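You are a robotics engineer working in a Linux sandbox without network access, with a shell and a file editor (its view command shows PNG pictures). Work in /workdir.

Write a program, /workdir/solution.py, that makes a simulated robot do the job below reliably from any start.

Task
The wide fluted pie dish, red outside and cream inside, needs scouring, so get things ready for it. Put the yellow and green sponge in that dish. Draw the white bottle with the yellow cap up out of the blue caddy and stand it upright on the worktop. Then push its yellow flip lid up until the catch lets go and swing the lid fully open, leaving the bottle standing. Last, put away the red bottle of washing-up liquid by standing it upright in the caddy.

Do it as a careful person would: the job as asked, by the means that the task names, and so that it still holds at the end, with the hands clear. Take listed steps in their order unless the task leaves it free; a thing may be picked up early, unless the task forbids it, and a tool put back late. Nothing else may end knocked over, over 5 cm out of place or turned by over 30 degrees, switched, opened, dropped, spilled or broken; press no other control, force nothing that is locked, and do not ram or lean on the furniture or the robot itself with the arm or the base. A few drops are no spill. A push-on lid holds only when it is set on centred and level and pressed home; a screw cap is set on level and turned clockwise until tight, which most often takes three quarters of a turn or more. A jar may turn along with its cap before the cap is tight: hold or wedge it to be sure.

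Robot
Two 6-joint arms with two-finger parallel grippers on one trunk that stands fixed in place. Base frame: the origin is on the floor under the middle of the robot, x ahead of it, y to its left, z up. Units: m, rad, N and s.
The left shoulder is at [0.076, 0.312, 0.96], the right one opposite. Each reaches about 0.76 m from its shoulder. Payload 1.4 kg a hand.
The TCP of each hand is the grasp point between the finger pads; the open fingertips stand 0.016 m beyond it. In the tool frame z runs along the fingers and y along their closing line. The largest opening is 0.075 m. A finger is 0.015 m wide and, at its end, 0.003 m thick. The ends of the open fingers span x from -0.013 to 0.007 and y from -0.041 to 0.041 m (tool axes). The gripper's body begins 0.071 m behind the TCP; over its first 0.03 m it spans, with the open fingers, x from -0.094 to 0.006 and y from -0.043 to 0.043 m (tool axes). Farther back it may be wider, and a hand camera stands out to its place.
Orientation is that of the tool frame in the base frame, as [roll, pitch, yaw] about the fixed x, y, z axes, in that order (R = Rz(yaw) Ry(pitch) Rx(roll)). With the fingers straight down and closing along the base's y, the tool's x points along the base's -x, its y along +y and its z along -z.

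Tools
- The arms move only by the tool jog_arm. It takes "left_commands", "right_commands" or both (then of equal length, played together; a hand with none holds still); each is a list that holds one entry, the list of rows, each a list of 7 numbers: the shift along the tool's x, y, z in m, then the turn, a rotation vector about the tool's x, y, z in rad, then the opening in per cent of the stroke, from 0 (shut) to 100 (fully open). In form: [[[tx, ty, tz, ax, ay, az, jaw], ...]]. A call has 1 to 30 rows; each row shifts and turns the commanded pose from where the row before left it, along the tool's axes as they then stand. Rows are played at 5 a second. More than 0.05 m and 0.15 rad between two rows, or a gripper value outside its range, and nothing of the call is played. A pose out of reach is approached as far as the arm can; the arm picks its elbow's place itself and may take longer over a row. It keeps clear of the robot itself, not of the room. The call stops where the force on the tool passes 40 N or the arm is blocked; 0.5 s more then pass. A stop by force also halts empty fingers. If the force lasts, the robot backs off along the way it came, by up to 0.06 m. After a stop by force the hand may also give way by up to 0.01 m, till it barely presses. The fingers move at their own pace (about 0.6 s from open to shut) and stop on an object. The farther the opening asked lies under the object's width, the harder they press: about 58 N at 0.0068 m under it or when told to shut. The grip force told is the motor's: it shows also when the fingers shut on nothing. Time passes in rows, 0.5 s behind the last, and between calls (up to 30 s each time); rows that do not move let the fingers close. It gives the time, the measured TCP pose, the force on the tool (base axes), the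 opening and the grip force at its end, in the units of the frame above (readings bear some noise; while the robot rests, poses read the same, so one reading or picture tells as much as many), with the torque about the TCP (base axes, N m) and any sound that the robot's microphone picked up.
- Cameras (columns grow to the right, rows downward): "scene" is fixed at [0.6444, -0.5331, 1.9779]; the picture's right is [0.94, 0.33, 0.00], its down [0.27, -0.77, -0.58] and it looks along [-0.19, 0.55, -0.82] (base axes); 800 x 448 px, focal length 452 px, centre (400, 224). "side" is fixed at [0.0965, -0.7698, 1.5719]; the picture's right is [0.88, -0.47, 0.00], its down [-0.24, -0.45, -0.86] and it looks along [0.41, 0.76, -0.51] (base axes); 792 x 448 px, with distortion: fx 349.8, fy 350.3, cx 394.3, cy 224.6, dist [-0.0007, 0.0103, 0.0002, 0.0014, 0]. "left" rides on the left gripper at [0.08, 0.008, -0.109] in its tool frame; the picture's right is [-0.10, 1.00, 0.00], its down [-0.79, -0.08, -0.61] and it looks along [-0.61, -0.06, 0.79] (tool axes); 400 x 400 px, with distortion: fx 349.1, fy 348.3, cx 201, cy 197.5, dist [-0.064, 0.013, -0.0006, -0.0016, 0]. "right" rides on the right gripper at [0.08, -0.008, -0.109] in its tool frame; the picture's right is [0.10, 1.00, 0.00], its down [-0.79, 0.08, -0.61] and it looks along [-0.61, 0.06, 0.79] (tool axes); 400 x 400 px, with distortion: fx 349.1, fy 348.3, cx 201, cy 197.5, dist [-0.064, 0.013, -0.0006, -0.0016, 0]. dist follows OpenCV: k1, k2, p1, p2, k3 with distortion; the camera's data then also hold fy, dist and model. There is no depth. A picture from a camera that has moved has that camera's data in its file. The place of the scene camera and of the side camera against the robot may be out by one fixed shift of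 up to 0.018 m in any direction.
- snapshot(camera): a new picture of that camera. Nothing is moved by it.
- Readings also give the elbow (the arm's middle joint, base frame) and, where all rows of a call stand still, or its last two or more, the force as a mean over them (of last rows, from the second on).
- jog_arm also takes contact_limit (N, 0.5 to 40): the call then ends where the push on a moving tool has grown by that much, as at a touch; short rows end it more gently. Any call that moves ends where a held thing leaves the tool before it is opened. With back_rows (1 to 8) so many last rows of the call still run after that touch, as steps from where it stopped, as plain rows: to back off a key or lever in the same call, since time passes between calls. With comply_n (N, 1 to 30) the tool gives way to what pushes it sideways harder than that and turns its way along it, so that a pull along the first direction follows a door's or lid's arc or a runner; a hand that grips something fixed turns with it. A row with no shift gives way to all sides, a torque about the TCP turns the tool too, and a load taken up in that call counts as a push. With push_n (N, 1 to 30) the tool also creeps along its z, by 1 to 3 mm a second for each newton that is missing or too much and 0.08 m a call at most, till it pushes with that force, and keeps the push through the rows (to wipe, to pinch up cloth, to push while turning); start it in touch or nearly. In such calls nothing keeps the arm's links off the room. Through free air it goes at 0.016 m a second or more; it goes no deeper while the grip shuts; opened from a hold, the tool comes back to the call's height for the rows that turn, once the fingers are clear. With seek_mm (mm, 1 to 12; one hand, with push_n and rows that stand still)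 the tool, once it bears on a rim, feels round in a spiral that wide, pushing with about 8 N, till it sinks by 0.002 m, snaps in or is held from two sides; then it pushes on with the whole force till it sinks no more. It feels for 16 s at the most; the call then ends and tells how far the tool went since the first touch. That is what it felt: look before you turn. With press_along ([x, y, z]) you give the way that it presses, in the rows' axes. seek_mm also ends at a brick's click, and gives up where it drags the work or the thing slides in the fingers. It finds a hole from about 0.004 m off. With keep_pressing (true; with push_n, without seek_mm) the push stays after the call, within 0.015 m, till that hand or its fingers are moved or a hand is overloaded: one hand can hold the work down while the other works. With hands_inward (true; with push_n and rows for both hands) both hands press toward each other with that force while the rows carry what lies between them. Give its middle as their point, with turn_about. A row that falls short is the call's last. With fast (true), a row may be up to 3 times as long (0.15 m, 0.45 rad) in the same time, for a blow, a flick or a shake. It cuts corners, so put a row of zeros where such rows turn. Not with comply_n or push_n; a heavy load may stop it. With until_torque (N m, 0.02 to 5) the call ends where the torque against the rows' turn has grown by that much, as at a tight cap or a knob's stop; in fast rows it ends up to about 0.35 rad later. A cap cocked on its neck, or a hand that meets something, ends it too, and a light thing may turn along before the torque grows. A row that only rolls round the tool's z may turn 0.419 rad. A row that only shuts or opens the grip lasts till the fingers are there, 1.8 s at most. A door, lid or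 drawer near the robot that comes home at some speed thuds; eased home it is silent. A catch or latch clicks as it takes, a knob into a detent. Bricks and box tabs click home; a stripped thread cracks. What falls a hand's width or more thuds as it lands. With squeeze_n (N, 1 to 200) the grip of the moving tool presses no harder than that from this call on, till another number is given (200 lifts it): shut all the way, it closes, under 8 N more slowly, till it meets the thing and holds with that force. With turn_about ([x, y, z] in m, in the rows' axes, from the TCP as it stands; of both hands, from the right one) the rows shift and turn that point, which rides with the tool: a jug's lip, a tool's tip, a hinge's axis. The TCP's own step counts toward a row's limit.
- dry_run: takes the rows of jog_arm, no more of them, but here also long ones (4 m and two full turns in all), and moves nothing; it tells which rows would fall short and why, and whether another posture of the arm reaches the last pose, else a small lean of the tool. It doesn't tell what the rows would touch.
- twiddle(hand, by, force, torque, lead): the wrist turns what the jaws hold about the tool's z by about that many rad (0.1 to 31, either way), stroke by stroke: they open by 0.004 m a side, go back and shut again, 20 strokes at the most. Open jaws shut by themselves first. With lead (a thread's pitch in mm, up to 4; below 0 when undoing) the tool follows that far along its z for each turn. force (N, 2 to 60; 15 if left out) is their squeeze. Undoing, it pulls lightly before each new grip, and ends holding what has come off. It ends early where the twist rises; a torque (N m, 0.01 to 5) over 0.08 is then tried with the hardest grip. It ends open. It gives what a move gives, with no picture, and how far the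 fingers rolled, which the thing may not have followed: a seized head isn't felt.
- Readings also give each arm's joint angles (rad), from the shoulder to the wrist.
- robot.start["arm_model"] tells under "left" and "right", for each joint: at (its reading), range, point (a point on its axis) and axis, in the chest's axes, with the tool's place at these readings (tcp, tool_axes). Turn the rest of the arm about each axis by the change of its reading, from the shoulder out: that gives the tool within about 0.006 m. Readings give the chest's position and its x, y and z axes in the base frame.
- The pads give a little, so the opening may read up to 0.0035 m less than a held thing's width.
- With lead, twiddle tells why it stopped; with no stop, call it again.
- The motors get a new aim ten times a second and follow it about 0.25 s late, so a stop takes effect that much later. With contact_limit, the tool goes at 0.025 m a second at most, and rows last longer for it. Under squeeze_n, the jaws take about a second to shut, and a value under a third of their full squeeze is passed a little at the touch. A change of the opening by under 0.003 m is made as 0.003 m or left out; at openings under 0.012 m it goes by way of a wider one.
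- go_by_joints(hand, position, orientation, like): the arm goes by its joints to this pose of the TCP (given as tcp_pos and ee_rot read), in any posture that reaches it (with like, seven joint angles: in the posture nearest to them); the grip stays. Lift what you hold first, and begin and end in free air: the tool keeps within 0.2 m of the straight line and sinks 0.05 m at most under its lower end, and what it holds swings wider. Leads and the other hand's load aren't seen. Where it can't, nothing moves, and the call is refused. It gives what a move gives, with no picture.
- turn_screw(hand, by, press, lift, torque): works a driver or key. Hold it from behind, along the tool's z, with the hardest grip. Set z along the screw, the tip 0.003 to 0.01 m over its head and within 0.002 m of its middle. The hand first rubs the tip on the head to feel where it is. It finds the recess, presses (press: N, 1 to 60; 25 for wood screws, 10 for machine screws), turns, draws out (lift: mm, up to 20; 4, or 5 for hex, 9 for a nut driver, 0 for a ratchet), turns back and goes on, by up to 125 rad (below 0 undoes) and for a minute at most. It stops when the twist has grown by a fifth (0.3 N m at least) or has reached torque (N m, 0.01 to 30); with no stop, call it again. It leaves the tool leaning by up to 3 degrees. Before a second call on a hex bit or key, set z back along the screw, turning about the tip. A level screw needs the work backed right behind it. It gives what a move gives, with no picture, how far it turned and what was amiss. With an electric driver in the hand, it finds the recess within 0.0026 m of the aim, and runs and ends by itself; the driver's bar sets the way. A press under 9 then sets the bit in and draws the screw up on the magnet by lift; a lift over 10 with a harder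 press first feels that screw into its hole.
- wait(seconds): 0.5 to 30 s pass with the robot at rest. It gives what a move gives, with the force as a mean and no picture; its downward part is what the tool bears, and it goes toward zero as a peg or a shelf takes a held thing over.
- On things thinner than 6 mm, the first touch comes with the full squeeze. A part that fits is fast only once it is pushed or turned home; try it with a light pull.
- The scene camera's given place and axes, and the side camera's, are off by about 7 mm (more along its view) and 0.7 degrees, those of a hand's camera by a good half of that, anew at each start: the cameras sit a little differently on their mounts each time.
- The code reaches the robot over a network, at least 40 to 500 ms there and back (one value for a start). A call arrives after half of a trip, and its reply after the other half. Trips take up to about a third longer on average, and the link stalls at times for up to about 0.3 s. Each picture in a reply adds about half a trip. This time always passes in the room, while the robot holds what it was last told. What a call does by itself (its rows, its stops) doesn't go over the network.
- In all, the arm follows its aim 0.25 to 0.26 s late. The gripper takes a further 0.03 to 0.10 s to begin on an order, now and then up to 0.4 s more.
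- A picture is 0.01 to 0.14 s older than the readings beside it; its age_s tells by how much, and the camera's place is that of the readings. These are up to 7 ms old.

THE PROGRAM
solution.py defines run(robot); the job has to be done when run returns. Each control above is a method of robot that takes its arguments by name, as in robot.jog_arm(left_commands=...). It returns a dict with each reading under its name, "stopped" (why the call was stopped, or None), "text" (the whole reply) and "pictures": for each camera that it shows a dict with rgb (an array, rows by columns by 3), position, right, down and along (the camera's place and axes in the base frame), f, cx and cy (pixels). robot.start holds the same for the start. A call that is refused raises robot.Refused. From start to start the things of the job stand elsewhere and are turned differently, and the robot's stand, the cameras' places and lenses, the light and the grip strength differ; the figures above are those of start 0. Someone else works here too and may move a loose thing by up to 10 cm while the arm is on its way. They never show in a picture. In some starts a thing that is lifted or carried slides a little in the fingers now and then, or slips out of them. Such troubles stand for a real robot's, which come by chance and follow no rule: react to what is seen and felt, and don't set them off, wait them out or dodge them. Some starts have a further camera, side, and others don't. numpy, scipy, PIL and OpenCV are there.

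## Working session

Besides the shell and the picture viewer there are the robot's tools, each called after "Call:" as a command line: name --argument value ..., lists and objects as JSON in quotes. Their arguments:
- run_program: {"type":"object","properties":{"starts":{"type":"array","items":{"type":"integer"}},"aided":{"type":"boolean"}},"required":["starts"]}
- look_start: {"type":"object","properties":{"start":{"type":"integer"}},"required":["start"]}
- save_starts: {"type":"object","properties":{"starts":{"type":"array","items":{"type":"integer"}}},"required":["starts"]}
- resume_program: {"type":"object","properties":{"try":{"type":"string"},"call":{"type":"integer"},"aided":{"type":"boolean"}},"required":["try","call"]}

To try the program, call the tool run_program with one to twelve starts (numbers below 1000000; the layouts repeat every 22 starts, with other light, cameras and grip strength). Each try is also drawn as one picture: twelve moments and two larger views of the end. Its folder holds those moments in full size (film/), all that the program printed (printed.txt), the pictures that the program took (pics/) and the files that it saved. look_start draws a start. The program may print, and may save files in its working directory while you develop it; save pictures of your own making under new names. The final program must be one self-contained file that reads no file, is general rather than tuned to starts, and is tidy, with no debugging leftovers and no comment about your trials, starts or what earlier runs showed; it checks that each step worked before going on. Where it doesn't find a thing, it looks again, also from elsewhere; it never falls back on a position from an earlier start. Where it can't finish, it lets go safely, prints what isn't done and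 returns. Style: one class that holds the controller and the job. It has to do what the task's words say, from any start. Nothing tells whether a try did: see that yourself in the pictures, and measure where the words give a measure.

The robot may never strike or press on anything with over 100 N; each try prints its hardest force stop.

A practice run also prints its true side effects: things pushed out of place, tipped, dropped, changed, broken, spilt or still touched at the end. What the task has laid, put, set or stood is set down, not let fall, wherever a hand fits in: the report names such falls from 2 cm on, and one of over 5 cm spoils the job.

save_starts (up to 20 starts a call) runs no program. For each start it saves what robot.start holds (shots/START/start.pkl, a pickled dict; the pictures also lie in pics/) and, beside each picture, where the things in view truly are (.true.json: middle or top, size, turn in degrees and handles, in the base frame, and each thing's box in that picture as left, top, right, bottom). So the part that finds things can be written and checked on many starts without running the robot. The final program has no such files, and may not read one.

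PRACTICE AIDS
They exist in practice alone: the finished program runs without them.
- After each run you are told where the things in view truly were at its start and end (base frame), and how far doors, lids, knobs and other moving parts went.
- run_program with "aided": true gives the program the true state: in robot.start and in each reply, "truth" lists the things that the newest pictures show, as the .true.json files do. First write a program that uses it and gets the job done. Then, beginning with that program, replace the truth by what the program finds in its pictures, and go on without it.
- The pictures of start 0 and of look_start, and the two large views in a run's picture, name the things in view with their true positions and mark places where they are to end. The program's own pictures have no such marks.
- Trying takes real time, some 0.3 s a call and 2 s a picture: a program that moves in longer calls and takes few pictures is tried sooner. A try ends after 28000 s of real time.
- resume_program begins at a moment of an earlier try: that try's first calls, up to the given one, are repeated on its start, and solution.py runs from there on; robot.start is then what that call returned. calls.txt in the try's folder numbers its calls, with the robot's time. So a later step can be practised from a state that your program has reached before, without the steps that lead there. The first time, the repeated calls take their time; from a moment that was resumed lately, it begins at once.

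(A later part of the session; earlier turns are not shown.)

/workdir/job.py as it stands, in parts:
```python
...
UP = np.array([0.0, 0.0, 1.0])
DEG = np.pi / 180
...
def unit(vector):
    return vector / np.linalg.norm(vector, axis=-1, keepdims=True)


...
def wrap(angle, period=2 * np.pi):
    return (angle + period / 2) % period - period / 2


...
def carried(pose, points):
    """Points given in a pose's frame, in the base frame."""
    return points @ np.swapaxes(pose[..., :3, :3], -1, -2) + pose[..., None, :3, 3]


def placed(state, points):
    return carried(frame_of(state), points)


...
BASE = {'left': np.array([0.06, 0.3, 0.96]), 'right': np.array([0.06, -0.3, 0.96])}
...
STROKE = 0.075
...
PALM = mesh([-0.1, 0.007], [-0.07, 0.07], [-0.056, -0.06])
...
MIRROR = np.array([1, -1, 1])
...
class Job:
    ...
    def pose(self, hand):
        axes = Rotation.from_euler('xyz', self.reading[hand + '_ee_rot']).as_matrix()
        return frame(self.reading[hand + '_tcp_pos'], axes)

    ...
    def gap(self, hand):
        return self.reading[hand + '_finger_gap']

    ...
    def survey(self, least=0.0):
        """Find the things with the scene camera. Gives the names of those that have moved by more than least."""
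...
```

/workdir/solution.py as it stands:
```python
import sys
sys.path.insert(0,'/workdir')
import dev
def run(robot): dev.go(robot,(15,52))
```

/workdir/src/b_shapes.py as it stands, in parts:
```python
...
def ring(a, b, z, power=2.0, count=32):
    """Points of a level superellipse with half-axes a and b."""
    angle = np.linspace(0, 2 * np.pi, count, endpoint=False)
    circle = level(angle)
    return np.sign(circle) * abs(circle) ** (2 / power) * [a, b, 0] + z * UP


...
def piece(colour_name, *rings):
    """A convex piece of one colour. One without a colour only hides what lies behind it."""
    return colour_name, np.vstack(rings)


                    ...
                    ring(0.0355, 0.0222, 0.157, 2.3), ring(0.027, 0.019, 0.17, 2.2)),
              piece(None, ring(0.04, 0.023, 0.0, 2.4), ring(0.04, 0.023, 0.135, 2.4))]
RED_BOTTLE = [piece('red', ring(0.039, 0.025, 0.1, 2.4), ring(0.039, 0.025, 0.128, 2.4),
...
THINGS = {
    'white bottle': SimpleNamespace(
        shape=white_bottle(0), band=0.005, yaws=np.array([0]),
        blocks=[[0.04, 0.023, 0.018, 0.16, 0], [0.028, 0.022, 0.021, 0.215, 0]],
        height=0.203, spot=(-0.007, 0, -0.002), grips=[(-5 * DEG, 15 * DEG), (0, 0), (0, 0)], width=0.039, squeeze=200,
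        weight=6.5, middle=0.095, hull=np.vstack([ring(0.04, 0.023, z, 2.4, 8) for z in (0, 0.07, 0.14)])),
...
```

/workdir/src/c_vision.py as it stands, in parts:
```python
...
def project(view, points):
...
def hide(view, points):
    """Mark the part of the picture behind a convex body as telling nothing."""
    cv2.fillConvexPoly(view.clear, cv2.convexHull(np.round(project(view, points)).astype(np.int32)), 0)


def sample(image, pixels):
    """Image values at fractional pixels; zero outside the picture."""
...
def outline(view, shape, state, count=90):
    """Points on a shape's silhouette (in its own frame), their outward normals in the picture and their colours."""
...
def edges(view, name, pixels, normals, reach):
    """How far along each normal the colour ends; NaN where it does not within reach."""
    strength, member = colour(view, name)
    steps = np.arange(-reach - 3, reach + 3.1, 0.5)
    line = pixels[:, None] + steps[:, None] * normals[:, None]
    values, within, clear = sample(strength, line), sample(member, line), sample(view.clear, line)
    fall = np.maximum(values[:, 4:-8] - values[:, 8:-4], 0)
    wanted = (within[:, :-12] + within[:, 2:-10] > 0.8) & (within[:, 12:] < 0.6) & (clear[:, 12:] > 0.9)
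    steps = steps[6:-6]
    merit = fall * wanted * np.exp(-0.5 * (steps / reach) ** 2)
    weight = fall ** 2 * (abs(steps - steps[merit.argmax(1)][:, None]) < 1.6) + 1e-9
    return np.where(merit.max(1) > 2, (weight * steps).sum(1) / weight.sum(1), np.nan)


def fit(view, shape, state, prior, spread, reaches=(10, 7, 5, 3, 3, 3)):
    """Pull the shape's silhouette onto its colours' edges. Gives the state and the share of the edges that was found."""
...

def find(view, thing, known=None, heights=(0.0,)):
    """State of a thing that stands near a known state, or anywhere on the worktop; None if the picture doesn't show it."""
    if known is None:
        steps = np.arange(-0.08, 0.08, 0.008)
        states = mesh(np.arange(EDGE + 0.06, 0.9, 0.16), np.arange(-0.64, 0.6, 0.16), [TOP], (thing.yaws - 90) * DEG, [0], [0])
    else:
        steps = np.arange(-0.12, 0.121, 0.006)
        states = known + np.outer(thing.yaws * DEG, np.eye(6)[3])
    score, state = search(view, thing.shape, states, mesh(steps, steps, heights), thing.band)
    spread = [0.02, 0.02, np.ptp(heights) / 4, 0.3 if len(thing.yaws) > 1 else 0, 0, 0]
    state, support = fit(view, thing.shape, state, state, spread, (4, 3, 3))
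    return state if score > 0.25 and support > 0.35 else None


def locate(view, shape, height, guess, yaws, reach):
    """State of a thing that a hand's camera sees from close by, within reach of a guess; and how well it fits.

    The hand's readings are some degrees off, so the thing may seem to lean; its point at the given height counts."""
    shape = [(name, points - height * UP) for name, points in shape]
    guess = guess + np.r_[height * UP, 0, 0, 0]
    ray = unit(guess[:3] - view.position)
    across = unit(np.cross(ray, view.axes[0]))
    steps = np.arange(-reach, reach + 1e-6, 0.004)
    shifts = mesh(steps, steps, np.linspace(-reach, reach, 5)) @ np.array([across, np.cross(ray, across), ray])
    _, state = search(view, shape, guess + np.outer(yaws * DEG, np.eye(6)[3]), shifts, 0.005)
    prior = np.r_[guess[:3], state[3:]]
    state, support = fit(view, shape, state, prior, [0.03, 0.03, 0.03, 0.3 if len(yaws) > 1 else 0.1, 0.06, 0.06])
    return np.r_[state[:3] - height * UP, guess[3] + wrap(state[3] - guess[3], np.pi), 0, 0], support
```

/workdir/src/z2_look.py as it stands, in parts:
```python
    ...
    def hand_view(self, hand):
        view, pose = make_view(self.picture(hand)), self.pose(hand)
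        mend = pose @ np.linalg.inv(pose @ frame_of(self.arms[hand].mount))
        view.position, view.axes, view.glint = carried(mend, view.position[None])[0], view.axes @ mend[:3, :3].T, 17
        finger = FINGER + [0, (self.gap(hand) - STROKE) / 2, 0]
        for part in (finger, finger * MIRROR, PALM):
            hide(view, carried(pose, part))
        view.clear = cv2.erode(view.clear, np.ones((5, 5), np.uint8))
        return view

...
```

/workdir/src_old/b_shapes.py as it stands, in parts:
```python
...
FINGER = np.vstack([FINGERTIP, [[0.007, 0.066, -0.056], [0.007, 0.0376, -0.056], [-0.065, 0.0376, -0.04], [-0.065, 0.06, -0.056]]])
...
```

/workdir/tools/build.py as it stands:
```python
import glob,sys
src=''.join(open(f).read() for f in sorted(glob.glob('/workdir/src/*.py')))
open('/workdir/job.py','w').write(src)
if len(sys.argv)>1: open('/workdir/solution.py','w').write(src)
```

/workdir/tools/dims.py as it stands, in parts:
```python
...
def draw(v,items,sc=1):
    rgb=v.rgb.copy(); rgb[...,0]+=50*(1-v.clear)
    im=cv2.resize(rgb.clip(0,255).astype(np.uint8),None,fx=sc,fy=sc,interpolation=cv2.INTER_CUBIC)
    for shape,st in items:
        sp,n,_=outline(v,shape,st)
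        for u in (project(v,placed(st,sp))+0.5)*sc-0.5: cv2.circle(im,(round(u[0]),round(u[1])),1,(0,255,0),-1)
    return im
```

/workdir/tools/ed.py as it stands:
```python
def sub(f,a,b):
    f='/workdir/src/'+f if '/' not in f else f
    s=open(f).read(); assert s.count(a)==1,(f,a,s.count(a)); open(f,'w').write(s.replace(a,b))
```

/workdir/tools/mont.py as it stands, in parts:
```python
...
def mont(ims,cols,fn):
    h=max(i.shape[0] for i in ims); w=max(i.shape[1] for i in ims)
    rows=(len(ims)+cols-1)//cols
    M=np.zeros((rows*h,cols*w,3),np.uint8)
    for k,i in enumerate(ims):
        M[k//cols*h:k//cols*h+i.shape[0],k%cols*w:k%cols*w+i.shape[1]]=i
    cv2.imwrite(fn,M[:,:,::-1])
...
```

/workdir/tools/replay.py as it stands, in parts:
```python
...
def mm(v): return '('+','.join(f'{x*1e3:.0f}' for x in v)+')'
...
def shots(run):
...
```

View /workdir/view/p.png

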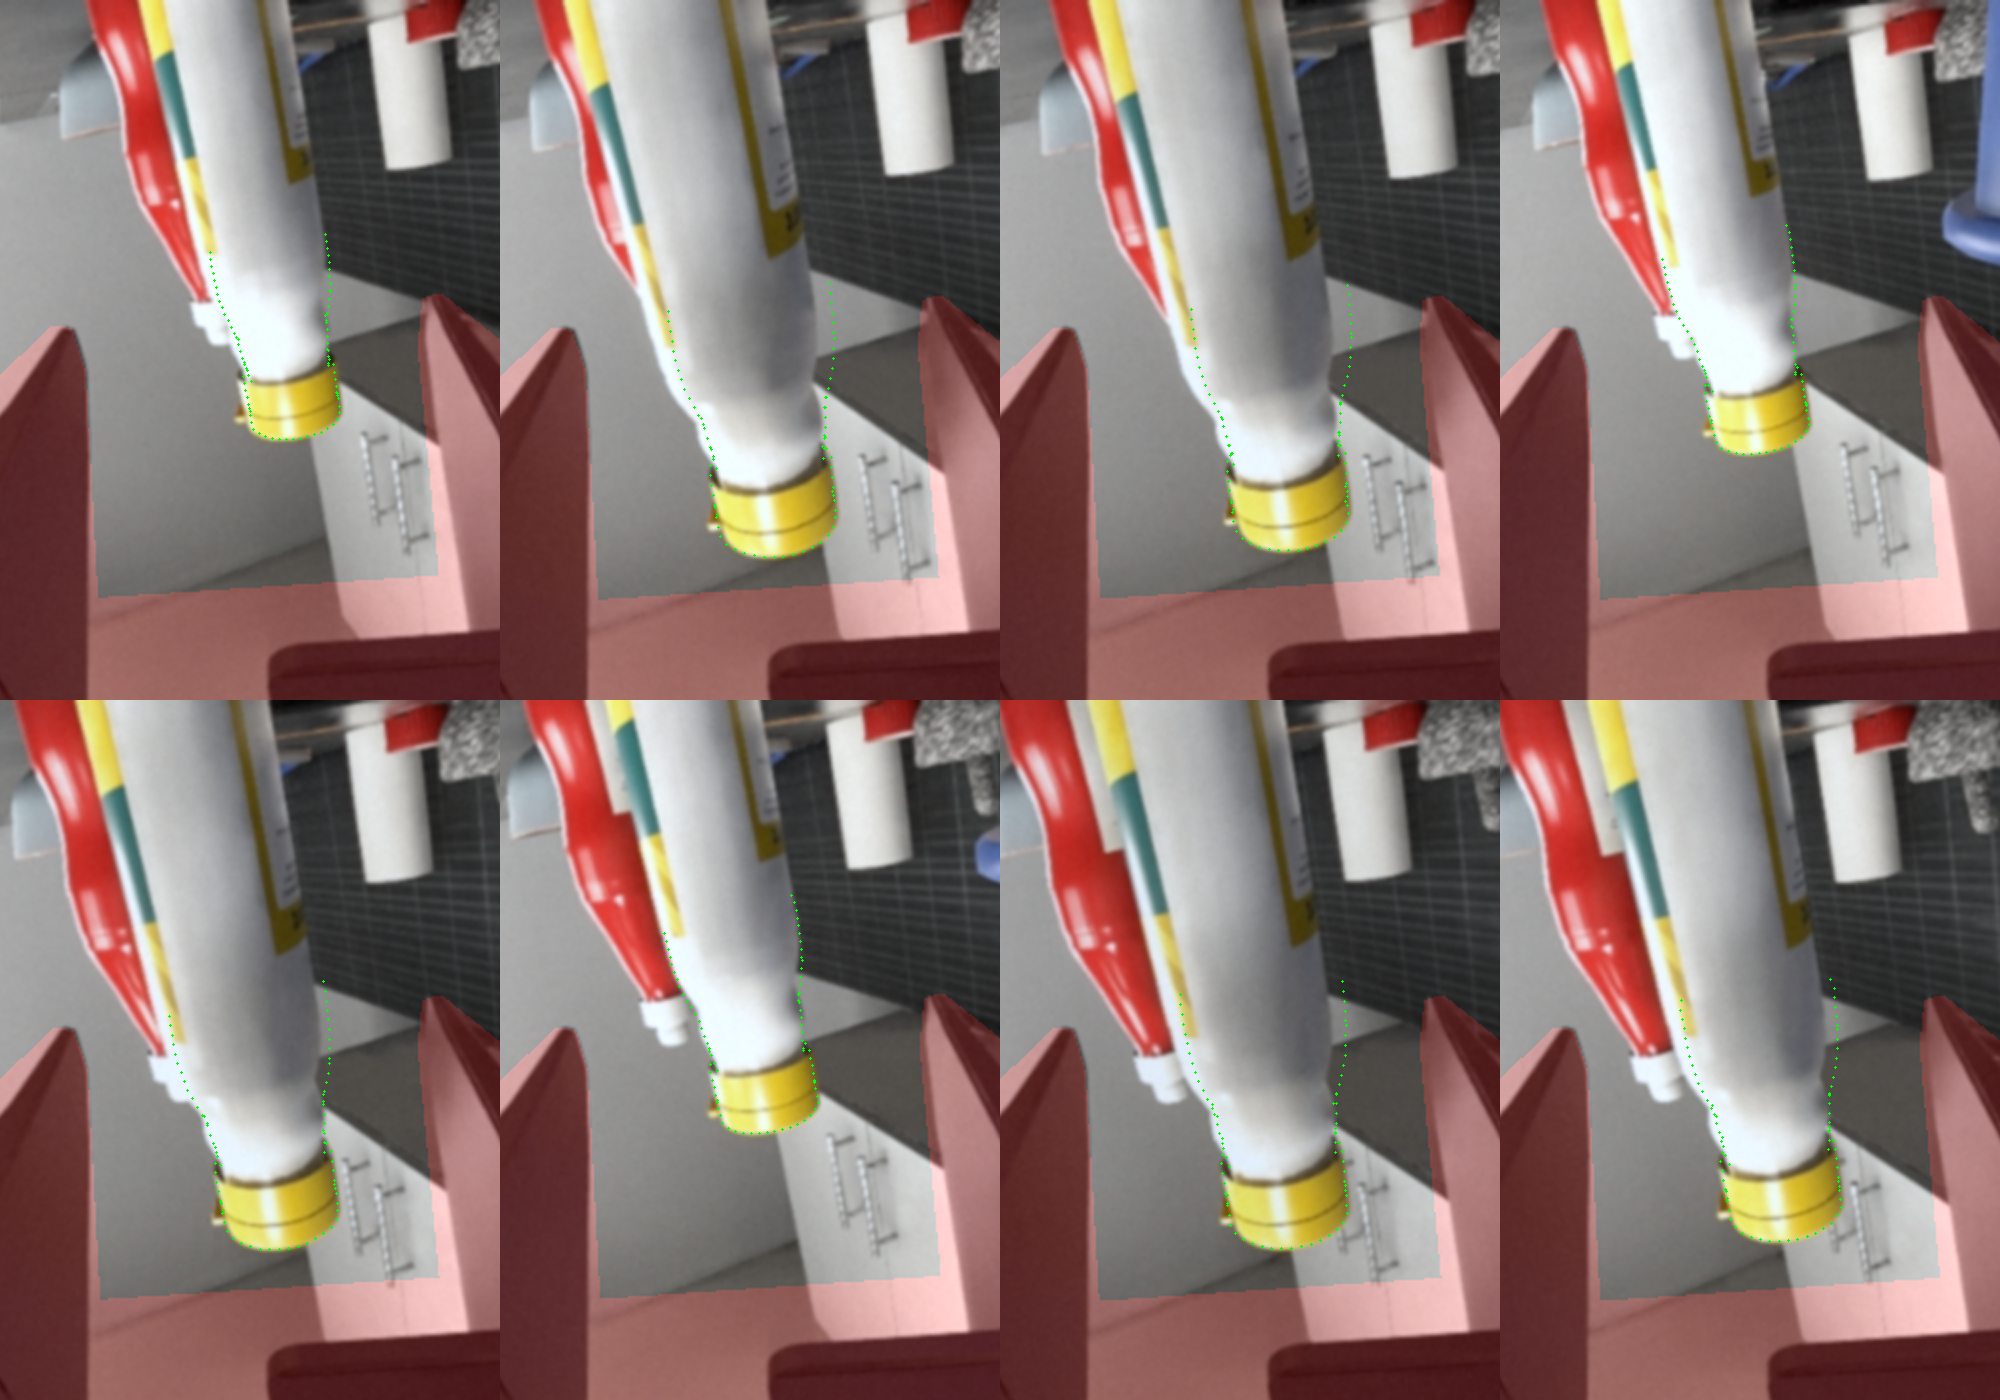

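```bash
cd /workdir; python3 - <<'E'
import sys; sys.path.insert(0,'tools')
from ed import sub
f='c_vision.py'
sub(f,'''    fall = np.maximum(values[:, 4:-8] - values[:, 8:-4], 0)
    wanted = (within[:, :-12] + within[:, 2:-10] > 0.8) & (within[:, 12:] < 0.6) & (clear[:, 12:] > 0.9)
    steps = steps[6:-6]
    merit = fall * wanted * np.exp(-0.5 * (steps / reach) ** 2)
''','''    fall = np.maximum(values[:, 4:-8] - values[:, 8:-4], 0)
    wanted = (within[:, :-12] + within[:, 2:-10] > 0.8) & (within[:, 12:] < 0.6)
    if name == 'pale':
        values = np.array([sample(channel, line) for channel in cv2.split(view.rgb)])
        fall = np.linalg.norm(values[..., 4:-8] - values[..., 8:-4], axis=0)
        wanted = (fall > 8) & (fall >= np.roll(fall, 1, 1)) & (fall >= np.roll(fall, -1, 1))
    steps = steps[6:-6]
    merit = fall * wanted * (clear[:, 12:] > 0.9) * np.exp(-0.5 * (steps / reach) ** 2)
''')
sub(f,'''    prior = np.r_[guess[:3], state[3:]]
    state, support = fit(view, shape, state, prior, [0.03, 0.03, 0.03, 0.3 if len(yaws) > 1 else 0.1, 0.06, 0.06])
    return np.r_[state[:3] - height * UP, guess[3] + wrap(state[3] - guess[3], np.pi), 0, 0], support
''','''    prior, spread = np.r_[guess[:3], state[3:]], [reach / 2] * 3 + [0.3 if len(yaws) > 1 else 0.1, 0.06, 0.06]
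    leans = np.outer([0, -3 * DEG, 3 * DEG, -6 * DEG, 6 * DEG], np.r_[0, 0, 0, 0, unit(ray[:2])])
    state, support = max((fit(view, shape, state + lean, prior, spread) for lean in leans), key=lambda found: found[1])
    return state, support
''')
sub('b_shapes.py',"piece(None, ring(0.04, 0.023, 0.0, 2.4), ring(0.04, 0.023, 0.135, 2.4))","piece('pale', ring(0.04, 0.023, 0.0, 2.4), ring(0.04, 0.023, 0.135, 2.4))")
f='z2_look.py'
sub(f,'''        finger = FINGER + [0, (self.gap(hand) - STROKE) / 2, 0]
        for part in (finger, finger * MIRROR, PALM):
            hide(view, carried(pose, part))
''','''        for other in BASE:
            finger, shift = FINGER + [0, (self.gap(other) - STROKE) / 2, 0], self.shift(hand) - self.shift(other)
            for part in (finger, finger * MIRROR, PALM):
                points = carried(self.pose(other), part) + shift[:3]
                if other == hand or ((points - view.position) @ view.axes[2]).min() > 0.01:
                    hide(view, points)
''')
E
python3 tools/build.py
cat > /tmp/t.py <<'E'
import sys; sys.path.insert(0,'/workdir/tools')
from replay import *
ims=[]
for c,cam,j,T,lid in shots(16):
    if cam=='scene' or c>146: continue
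    n='white bottle'
    v=j.hand_view(cam); t=T[n]; th=THINGS[n]; o=[]
    for h in (0.203,):
        g=t+np.r_[0.01,0,0,0.0,0,0]; t0=time.time(); s,sup=locate(v,th.shape,h,g,th.yaws,0.025)
        o.append(mm(s[:3]-h*UP-t[:3])+mm(placed(s,-0.1*UP[None])[0]-0.103*UP-t[:3])+f' {np.degrees(s[3:]-t[3:]).round(1)} {sup:.2f} {time.time()-t0:.2f}s')
    ims.append(draw(v,[([(a,b-h*UP) for a,b in th.shape],s)],1))
    print(c,cam,t[:2],*o)
mont(ims[:16],4,'/workdir/view/p.png')
E
python3 /tmp/t.py
```

```text
55 left [ 0.442 -0.087] (15,-4,-4)(20,-4,-4) [-0.9  0.2 -2.5] 0.81 0.33s
58 left [ 0.442 -0.087] (13,1,-5)(3,3,-4) [1.9 0.8 5.9] 0.87 0.29s
63 left [ 0.442 -0.087] (13,6,-8)(3,7,-8) [0.4 0.5 5.8] 0.83 0.27s
68 right [ 0.45  -0.084] (7,-1,-2)(4,1,-2) [-0.   1.1  1.7] 0.92 0.27s
70 right [ 0.45  -0.084] (6,-2,-1)(3,-0,-1) [-0.8  1.3  1.7] 1.00 0.28s
74 right [ 0.45  -0.085] (5,-1,-2)(3,-2,-2) [-1.2 -0.5  1.1] 0.68 0.29s
83 left [ 0.45  -0.085] (15,-6,-3)(21,-6,-2) [-0.5 -0.4 -3.8] 0.81 0.28s
86 left [ 0.45  -0.085] (13,1,-5)(5,-2,-4) [-0.2 -1.7  4.6] 0.86 0.27s
91 right [ 0.454 -0.084] (7,-1,-2)(2,2,-2) [-0.4  1.5  2.4] 1.00 0.26s
93 right [ 0.454 -0.084] (3,-0,-1)(2,2,-1) [0.4 1.3 1. ] 1.00 0.27s
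95 right [ 0.454 -0.084] (6,0,-1)(4,1,-1) [-0.4  0.5  1.2] 0.56 0.27s
104 left [ 0.454 -0.084] (14,-4,-4)(19,-3,-4) [-1.   0.7 -2.9] 0.88 0.30s
107 left [ 0.454 -0.084] (13,4,-7)(3,4,-6) [ 1.2 -0.2  5.6] 0.88 0.28s
112 left [ 0.454 -0.084] (14,6,-7)(4,5,-7) [ 1.6 -0.2  5.6] 0.88 0.28s
117 right [ 0.46  -0.082] (5,-1,-2)(2,2,-2) [-0.   1.6  1.6] 1.00 0.28s
119 right [ 0.46  -0.082] (4,-2,-1)(3,1,-1) [0.3 1.7 0.6] 1.00 0.27s
121 right [ 0.46  -0.082] (8,-1,-0)(7,-0,-0) [-0.3  0.3  0.4] 0.50 0.26s
130 left [ 0.462 -0.081] (15,-6,-4)(8,-10,-3) [-0.  -2.1  4.5] 0.82 0.25s
132 left [ 0.462 -0.081] (11,3,-8)(2,2,-7) [ 2.4 -0.4  5.4] 0.94 0.23s
135 left [ 0.462 -0.081] (13,4,-7)(3,4,-6) [ 2.8 -0.   5.6] 0.93 0.26s
140 right [ 0.468 -0.08 ] (6,-1,-1)(3,2,-1) [-0.   1.8  1.4] 1.00 0.26s
142 right [ 0.468 -0.08 ] (5,-2,-1)(3,2,-0) [-0.2  1.9  1.2] 0.93 0.28s
```

View /workdir/view/p.png

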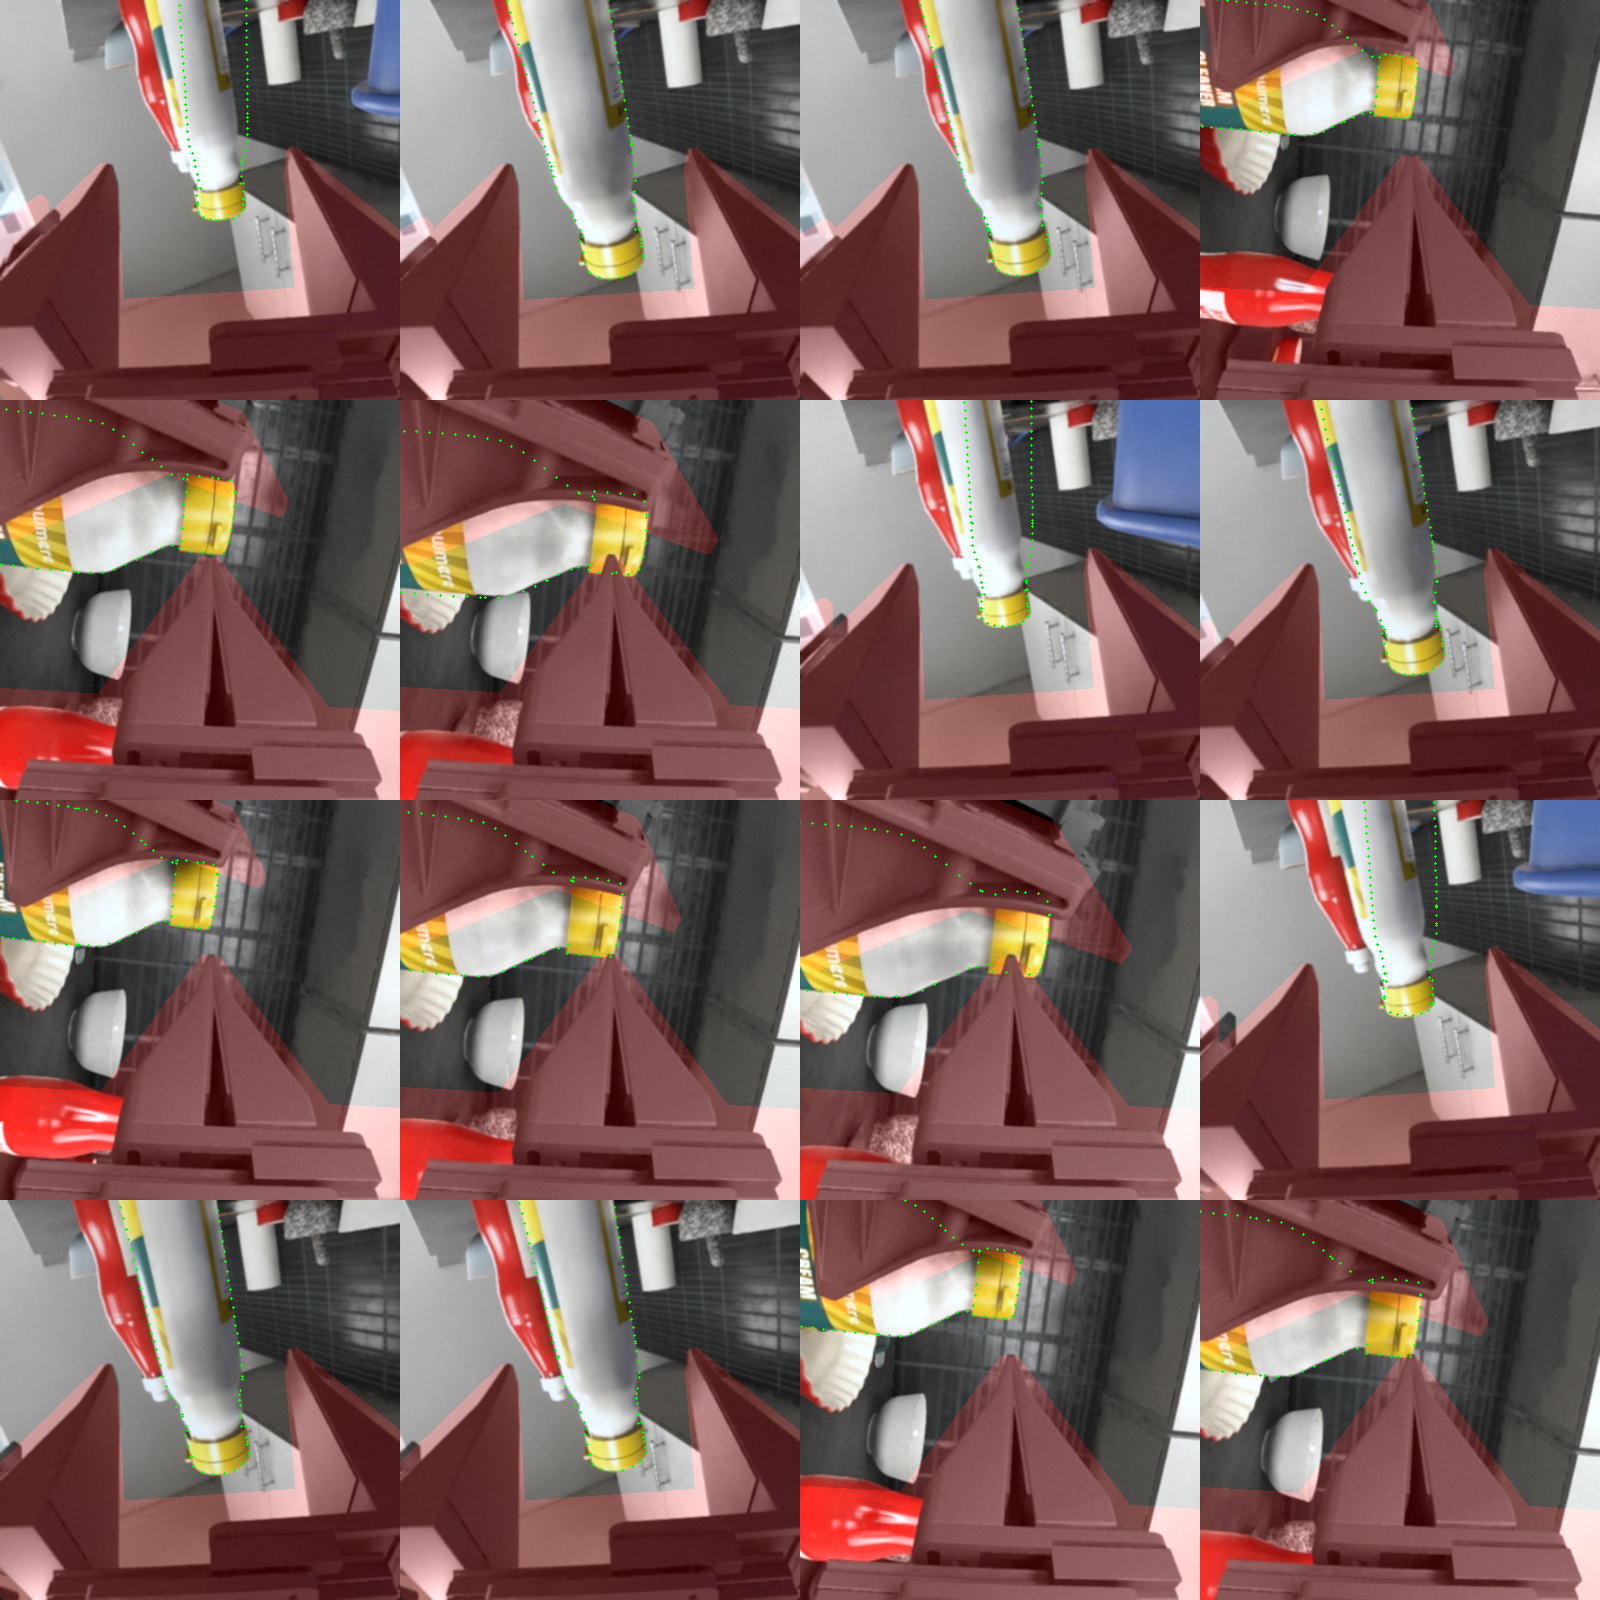

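```bash
cd /workdir; python3 - <<'E'
import sys; sys.path.insert(0,'tools')
from ed import sub
f='c_vision.py'
sub(f,'''    leans = np.outer([0, -3 * DEG, 3 * DEG, -6 * DEG, 6 * DEG], np.r_[0, 0, 0, 0, unit(ray[:2])])
    state, support = max((fit(view, shape, state + lean, prior, spread) for lean in leans), key=lambda found: found[1])
    return state, support
''','''    state, _ = fit(view, shape, state, prior, spread)
    leans = np.outer(np.arange(-9, 9.1, 0.5) * DEG, np.r_[0, 0, 0, 0, unit(ray[:2])])
    state = max(np.r_[state[:4], 0, 0] + leans, key=lambda state: contrast(view, shape, state))
    return fit(view, shape, state, prior, spread, (4, 3, 3))
''')
sub(f,'''def find(view, thing''','''def contrast(view, shape, state):
    """How well the picture's edges, of whatever colour, run along the shape's silhouette."""
    spots, normals, _ = outline(view, shape, state)
    pixels = project(view, placed(state, spots))
    steps = [sample(channel, pixels + 2 * normals) - sample(channel, pixels - 2 * normals) for channel in cv2.split(view.rgb)]
    return np.average(np.sqrt(np.linalg.norm(steps, axis=0)), weights=sample(view.clear, pixels) + 1e-6)


def find(view, thing''')
E
python3 tools/build.py; python3 /tmp/t.py
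```

```text
55 left [ 0.442 -0.087] (12,4,-9)(3,3,-9) [ 2.1 -0.4  5.3] 0.84 0.25s
58 left [ 0.442 -0.087] (12,3,-6)(3,3,-6) [-0.4 -0.   5.5] 0.86 0.20s
63 left [ 0.442 -0.087] (13,6,-8)(3,7,-8) [0.5 0.5 5.8] 0.84 0.18s
68 right [ 0.45  -0.084] (7,-1,-2)(4,1,-2) [-0.1  1.1  1.7] 0.92 0.18s
70 right [ 0.45  -0.084] (5,-2,-1)(3,-0,-1) [-0.4  1.2  1.6] 1.00 0.18s
74 right [ 0.45  -0.085] (8,-1,-1)(7,-1,-1) [-0.3 -0.1  0.6] 0.52 0.20s
83 left [ 0.45  -0.085] (12,1,-7)(2,1,-6) [ 3.7 -0.   5.6] 0.80 0.21s
86 left [ 0.45  -0.085] (12,3,-7)(1,4,-6) [1.6 0.5 5.9] 0.83 0.18s
91 right [ 0.454 -0.084] (7,-1,-2)(4,2,-2) [-0.3  1.5  1.8] 0.93 0.18s
93 right [ 0.454 -0.084] (4,-1,-1)(1,2,-1) [0.7 1.3 1.4] 1.00 0.18s
95 right [ 0.454 -0.084] (6,0,-1)(4,1,-1) [-0.4  0.5  1.2] 0.52 0.18s
104 left [ 0.454 -0.084] (12,-0,-6)(3,-2,-6) [ 2.4 -0.9  5.4] 0.76 0.19s
107 left [ 0.454 -0.084] (13,4,-6)(3,4,-6) [ 1.6 -0.1  5.6] 0.88 0.19s
112 left [ 0.454 -0.084] (14,6,-7)(4,5,-7) [ 1.7 -0.2  5.6] 0.88 0.18s
117 right [ 0.46  -0.082] (6,-1,-2)(3,2,-2) [0.  1.6 1.7] 1.00 0.18s
119 right [ 0.46  -0.082] (7,-2,-1)(4,1,-1) [0.7 1.5 1.4] 0.84 0.19s
121 right [ 0.46  -0.082] (8,-1,-0)(7,-0,-0) [-0.1  0.4  0.3] 0.37 0.18s
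130 left [ 0.462 -0.081] (12,0,-7)(4,-3,-6) [ 1.6 -1.7  4.8] 0.79 0.18s
132 left [ 0.462 -0.081] (11,3,-8)(2,3,-7) [ 2.  -0.3  5.6] 0.94 0.18s
135 left [ 0.462 -0.081] (13,4,-7)(3,4,-7) [ 2.8 -0.   5.6] 0.83 0.24s
140 right [ 0.468 -0.08 ] (5,-1,-2)(3,2,-1) [-0.   1.8  1.4] 1.00 0.18s
142 right [ 0.468 -0.08 ] (4,-1,-1)(3,2,-0) [0.1 1.7 1. ] 0.93 0.18s
```

```bash
cd /workdir; cat > /tmp/t2.py <<'E'
import sys; sys.path.insert(0,'/workdir/tools')
from replay import *
for c,cam,j,T,lid in shots(15):
    if c>86: break
    if cam=='scene':
        j.unsure=set(THINGS)-{a.holds for a in j.arms.values()}; j.survey(); print(c,'scene',*[n[0]+mm((v-T[n])[:2])+f'{np.degrees(wrap(v[3]-T[n][3],np.pi)):.0f}' for n,v in j.things.items()],j.unsure); continue
    n='red bottle' if c==7 else 'sponge' if c<30 else 'white bottle'
    v=j.hand_view(cam); t=T[n]; th=THINGS[n]; o=[]
    for k in range(2):
        g=t+np.r_[np.random.uniform(-.02,.02,3),0.05,0,0]; s,sup=locate(v,th.shape,th.height,g,np.array([0]),0.06); o.append(mm((s-t)[:3]-th.height*UP)+f' {np.degrees(wrap(s[3]-t[3],np.pi)):.0f} lean in hand {np.degrees(np.r_[s[4:],0]@j.pose(cam)[:3,:3]).round(1)} {sup:.2f}')
    print(c,cam,n,*o)
E
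python3 /tmp/t2.py
```

```text
5 scene w(-1,14)-0 r(-0,9)-2 c(1,14)-0 d(-3,7)2 s(1,9)-1 set()
7 right red bottle (-1,-1,-3) 2 lean in hand [-0.7 -0.5  0.7] 0.96 (-2,-1,-3) 2 lean in hand [-0.8 -0.6  0.8] 0.96
9 scene w(-0,11)-0 r(-0,9)-1 c(1,14)-0 d(4,7)2 s(1,9)-1 set()
11 right sponge (-2,2,-5) -1 lean in hand [-1.1  0.2  0.4] 0.94 (-2,2,-5) -1 lean in hand [-1.2  0.1  0.5] 0.93
14 right sponge (-1,1,-4) -1 lean in hand [-0.6 -0.4  0.4] 0.97 (-1,1,-4) -1 lean in hand [-0.6 -0.4  0.4] 0.97
19 scene w(-0,11)0 r(0,9)-1 c(1,14)-0 d(-2,6)2 s(2,5)-1 set()
21 scene w(-0,11)0 r(0,9)-1 c(1,15)-0 d(4,6)2 s(6,8)-74 set()
23 scene w(-0,11)0 r(-0,9)-1 c(1,15)-0 d(4,6)2 s(5,10)-74 set()
25 scene w(-0,11)0 r(-0,9)-1 c(1,15)0 d(4,6)2 s(5,10)-74 set()
34 scene w(-0,11)0 r(-0,9)-1 c(1,14)-0 d(-2,6)2 s(1,1)-2 set()
36 left white bottle (4,1,-11) 3 lean in hand [ 1.1 -0.3 -4. ] 0.99 (4,1,-11) 3 lean in hand [ 1.1 -0.4 -3.9] 1.00
38 left white bottle (4,4,-10) 1 lean in hand [ 1.2  1.5 -4.5] 0.90 (4,4,-10) 1 lean in hand [ 1.2  1.7 -4.5] 0.90
43 scene w(-1,-5)-1 r(-0,9)-1 c(2,14)-0 d(-1,6)2 s(0,8)-0 set()
45 scene w(2,-2)-24 r(-0,9)-1 c(1,14)0 d(-2,6)2 s(0,8)-1 set()
53 scene w(-0,9)-2 r(-0,9)-1 c(1,14)-0 d(-2,6)2 s(0,8)-0 set()
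55 left white bottle (16,-5,-3) 7 lean in hand [ 1.5  1.8 -5.1] 0.84 (15,-4,-4) 6 lean in hand [ 1.5  1.9 -5.1] 0.84
58 left white bottle (10,3,-15) 3 lean in hand [ 1.4  1.  -5.1] 0.65 (10,2,-18) 3 lean in hand [ 1.4  1.2 -5. ] 0.47
63 scene w(-0,9)-2 r(-0,9)-1 c(1,14)-0 d(-1,5)2 s(0,8)-0 set()
65 left white bottle (14,-4,-3) 2 lean in hand [ 1.3  1.1 -4.5] 0.86 (14,-3,-3) 5 lean in hand [ 1.4  2.1 -5. ] 0.83
70 scene w(-0,9)-0 r(-0,9)-1 c(1,14)-0 d(-1,5)2 s(0,8)-0 set()
72 left white bottle (12,-13,0) 3 lean in hand [ 1.4  2.8 -5. ] 0.80 (11,-9,-1) 3 lean in hand [ 1.4  3.  -5. ] 0.81
77 scene w(-1,9)-2 r(-0,9)-1 c(1,14)-0 d(-1,5)2 s(0,8)-0 set()
79 left white bottle (6,-11,-1) 2 lean in hand [ 1.3  2.7 -4.4] 0.92 (6,-12,-1) 2 lean in hand [ 1.3  3.5 -4.5] 0.92
84 scene w(-0,9)-1 r(-0,9)-1 c(1,14)-0 d(-3,9)2 s(0,8)-0 set()
86 left white bottle (2,1,2) 3 lean in hand [ 1.2  1.7 -4.1] 1.00 (2,0,2) 3 lean in hand [ 1.2  1.7 -4.1] 0.99
```

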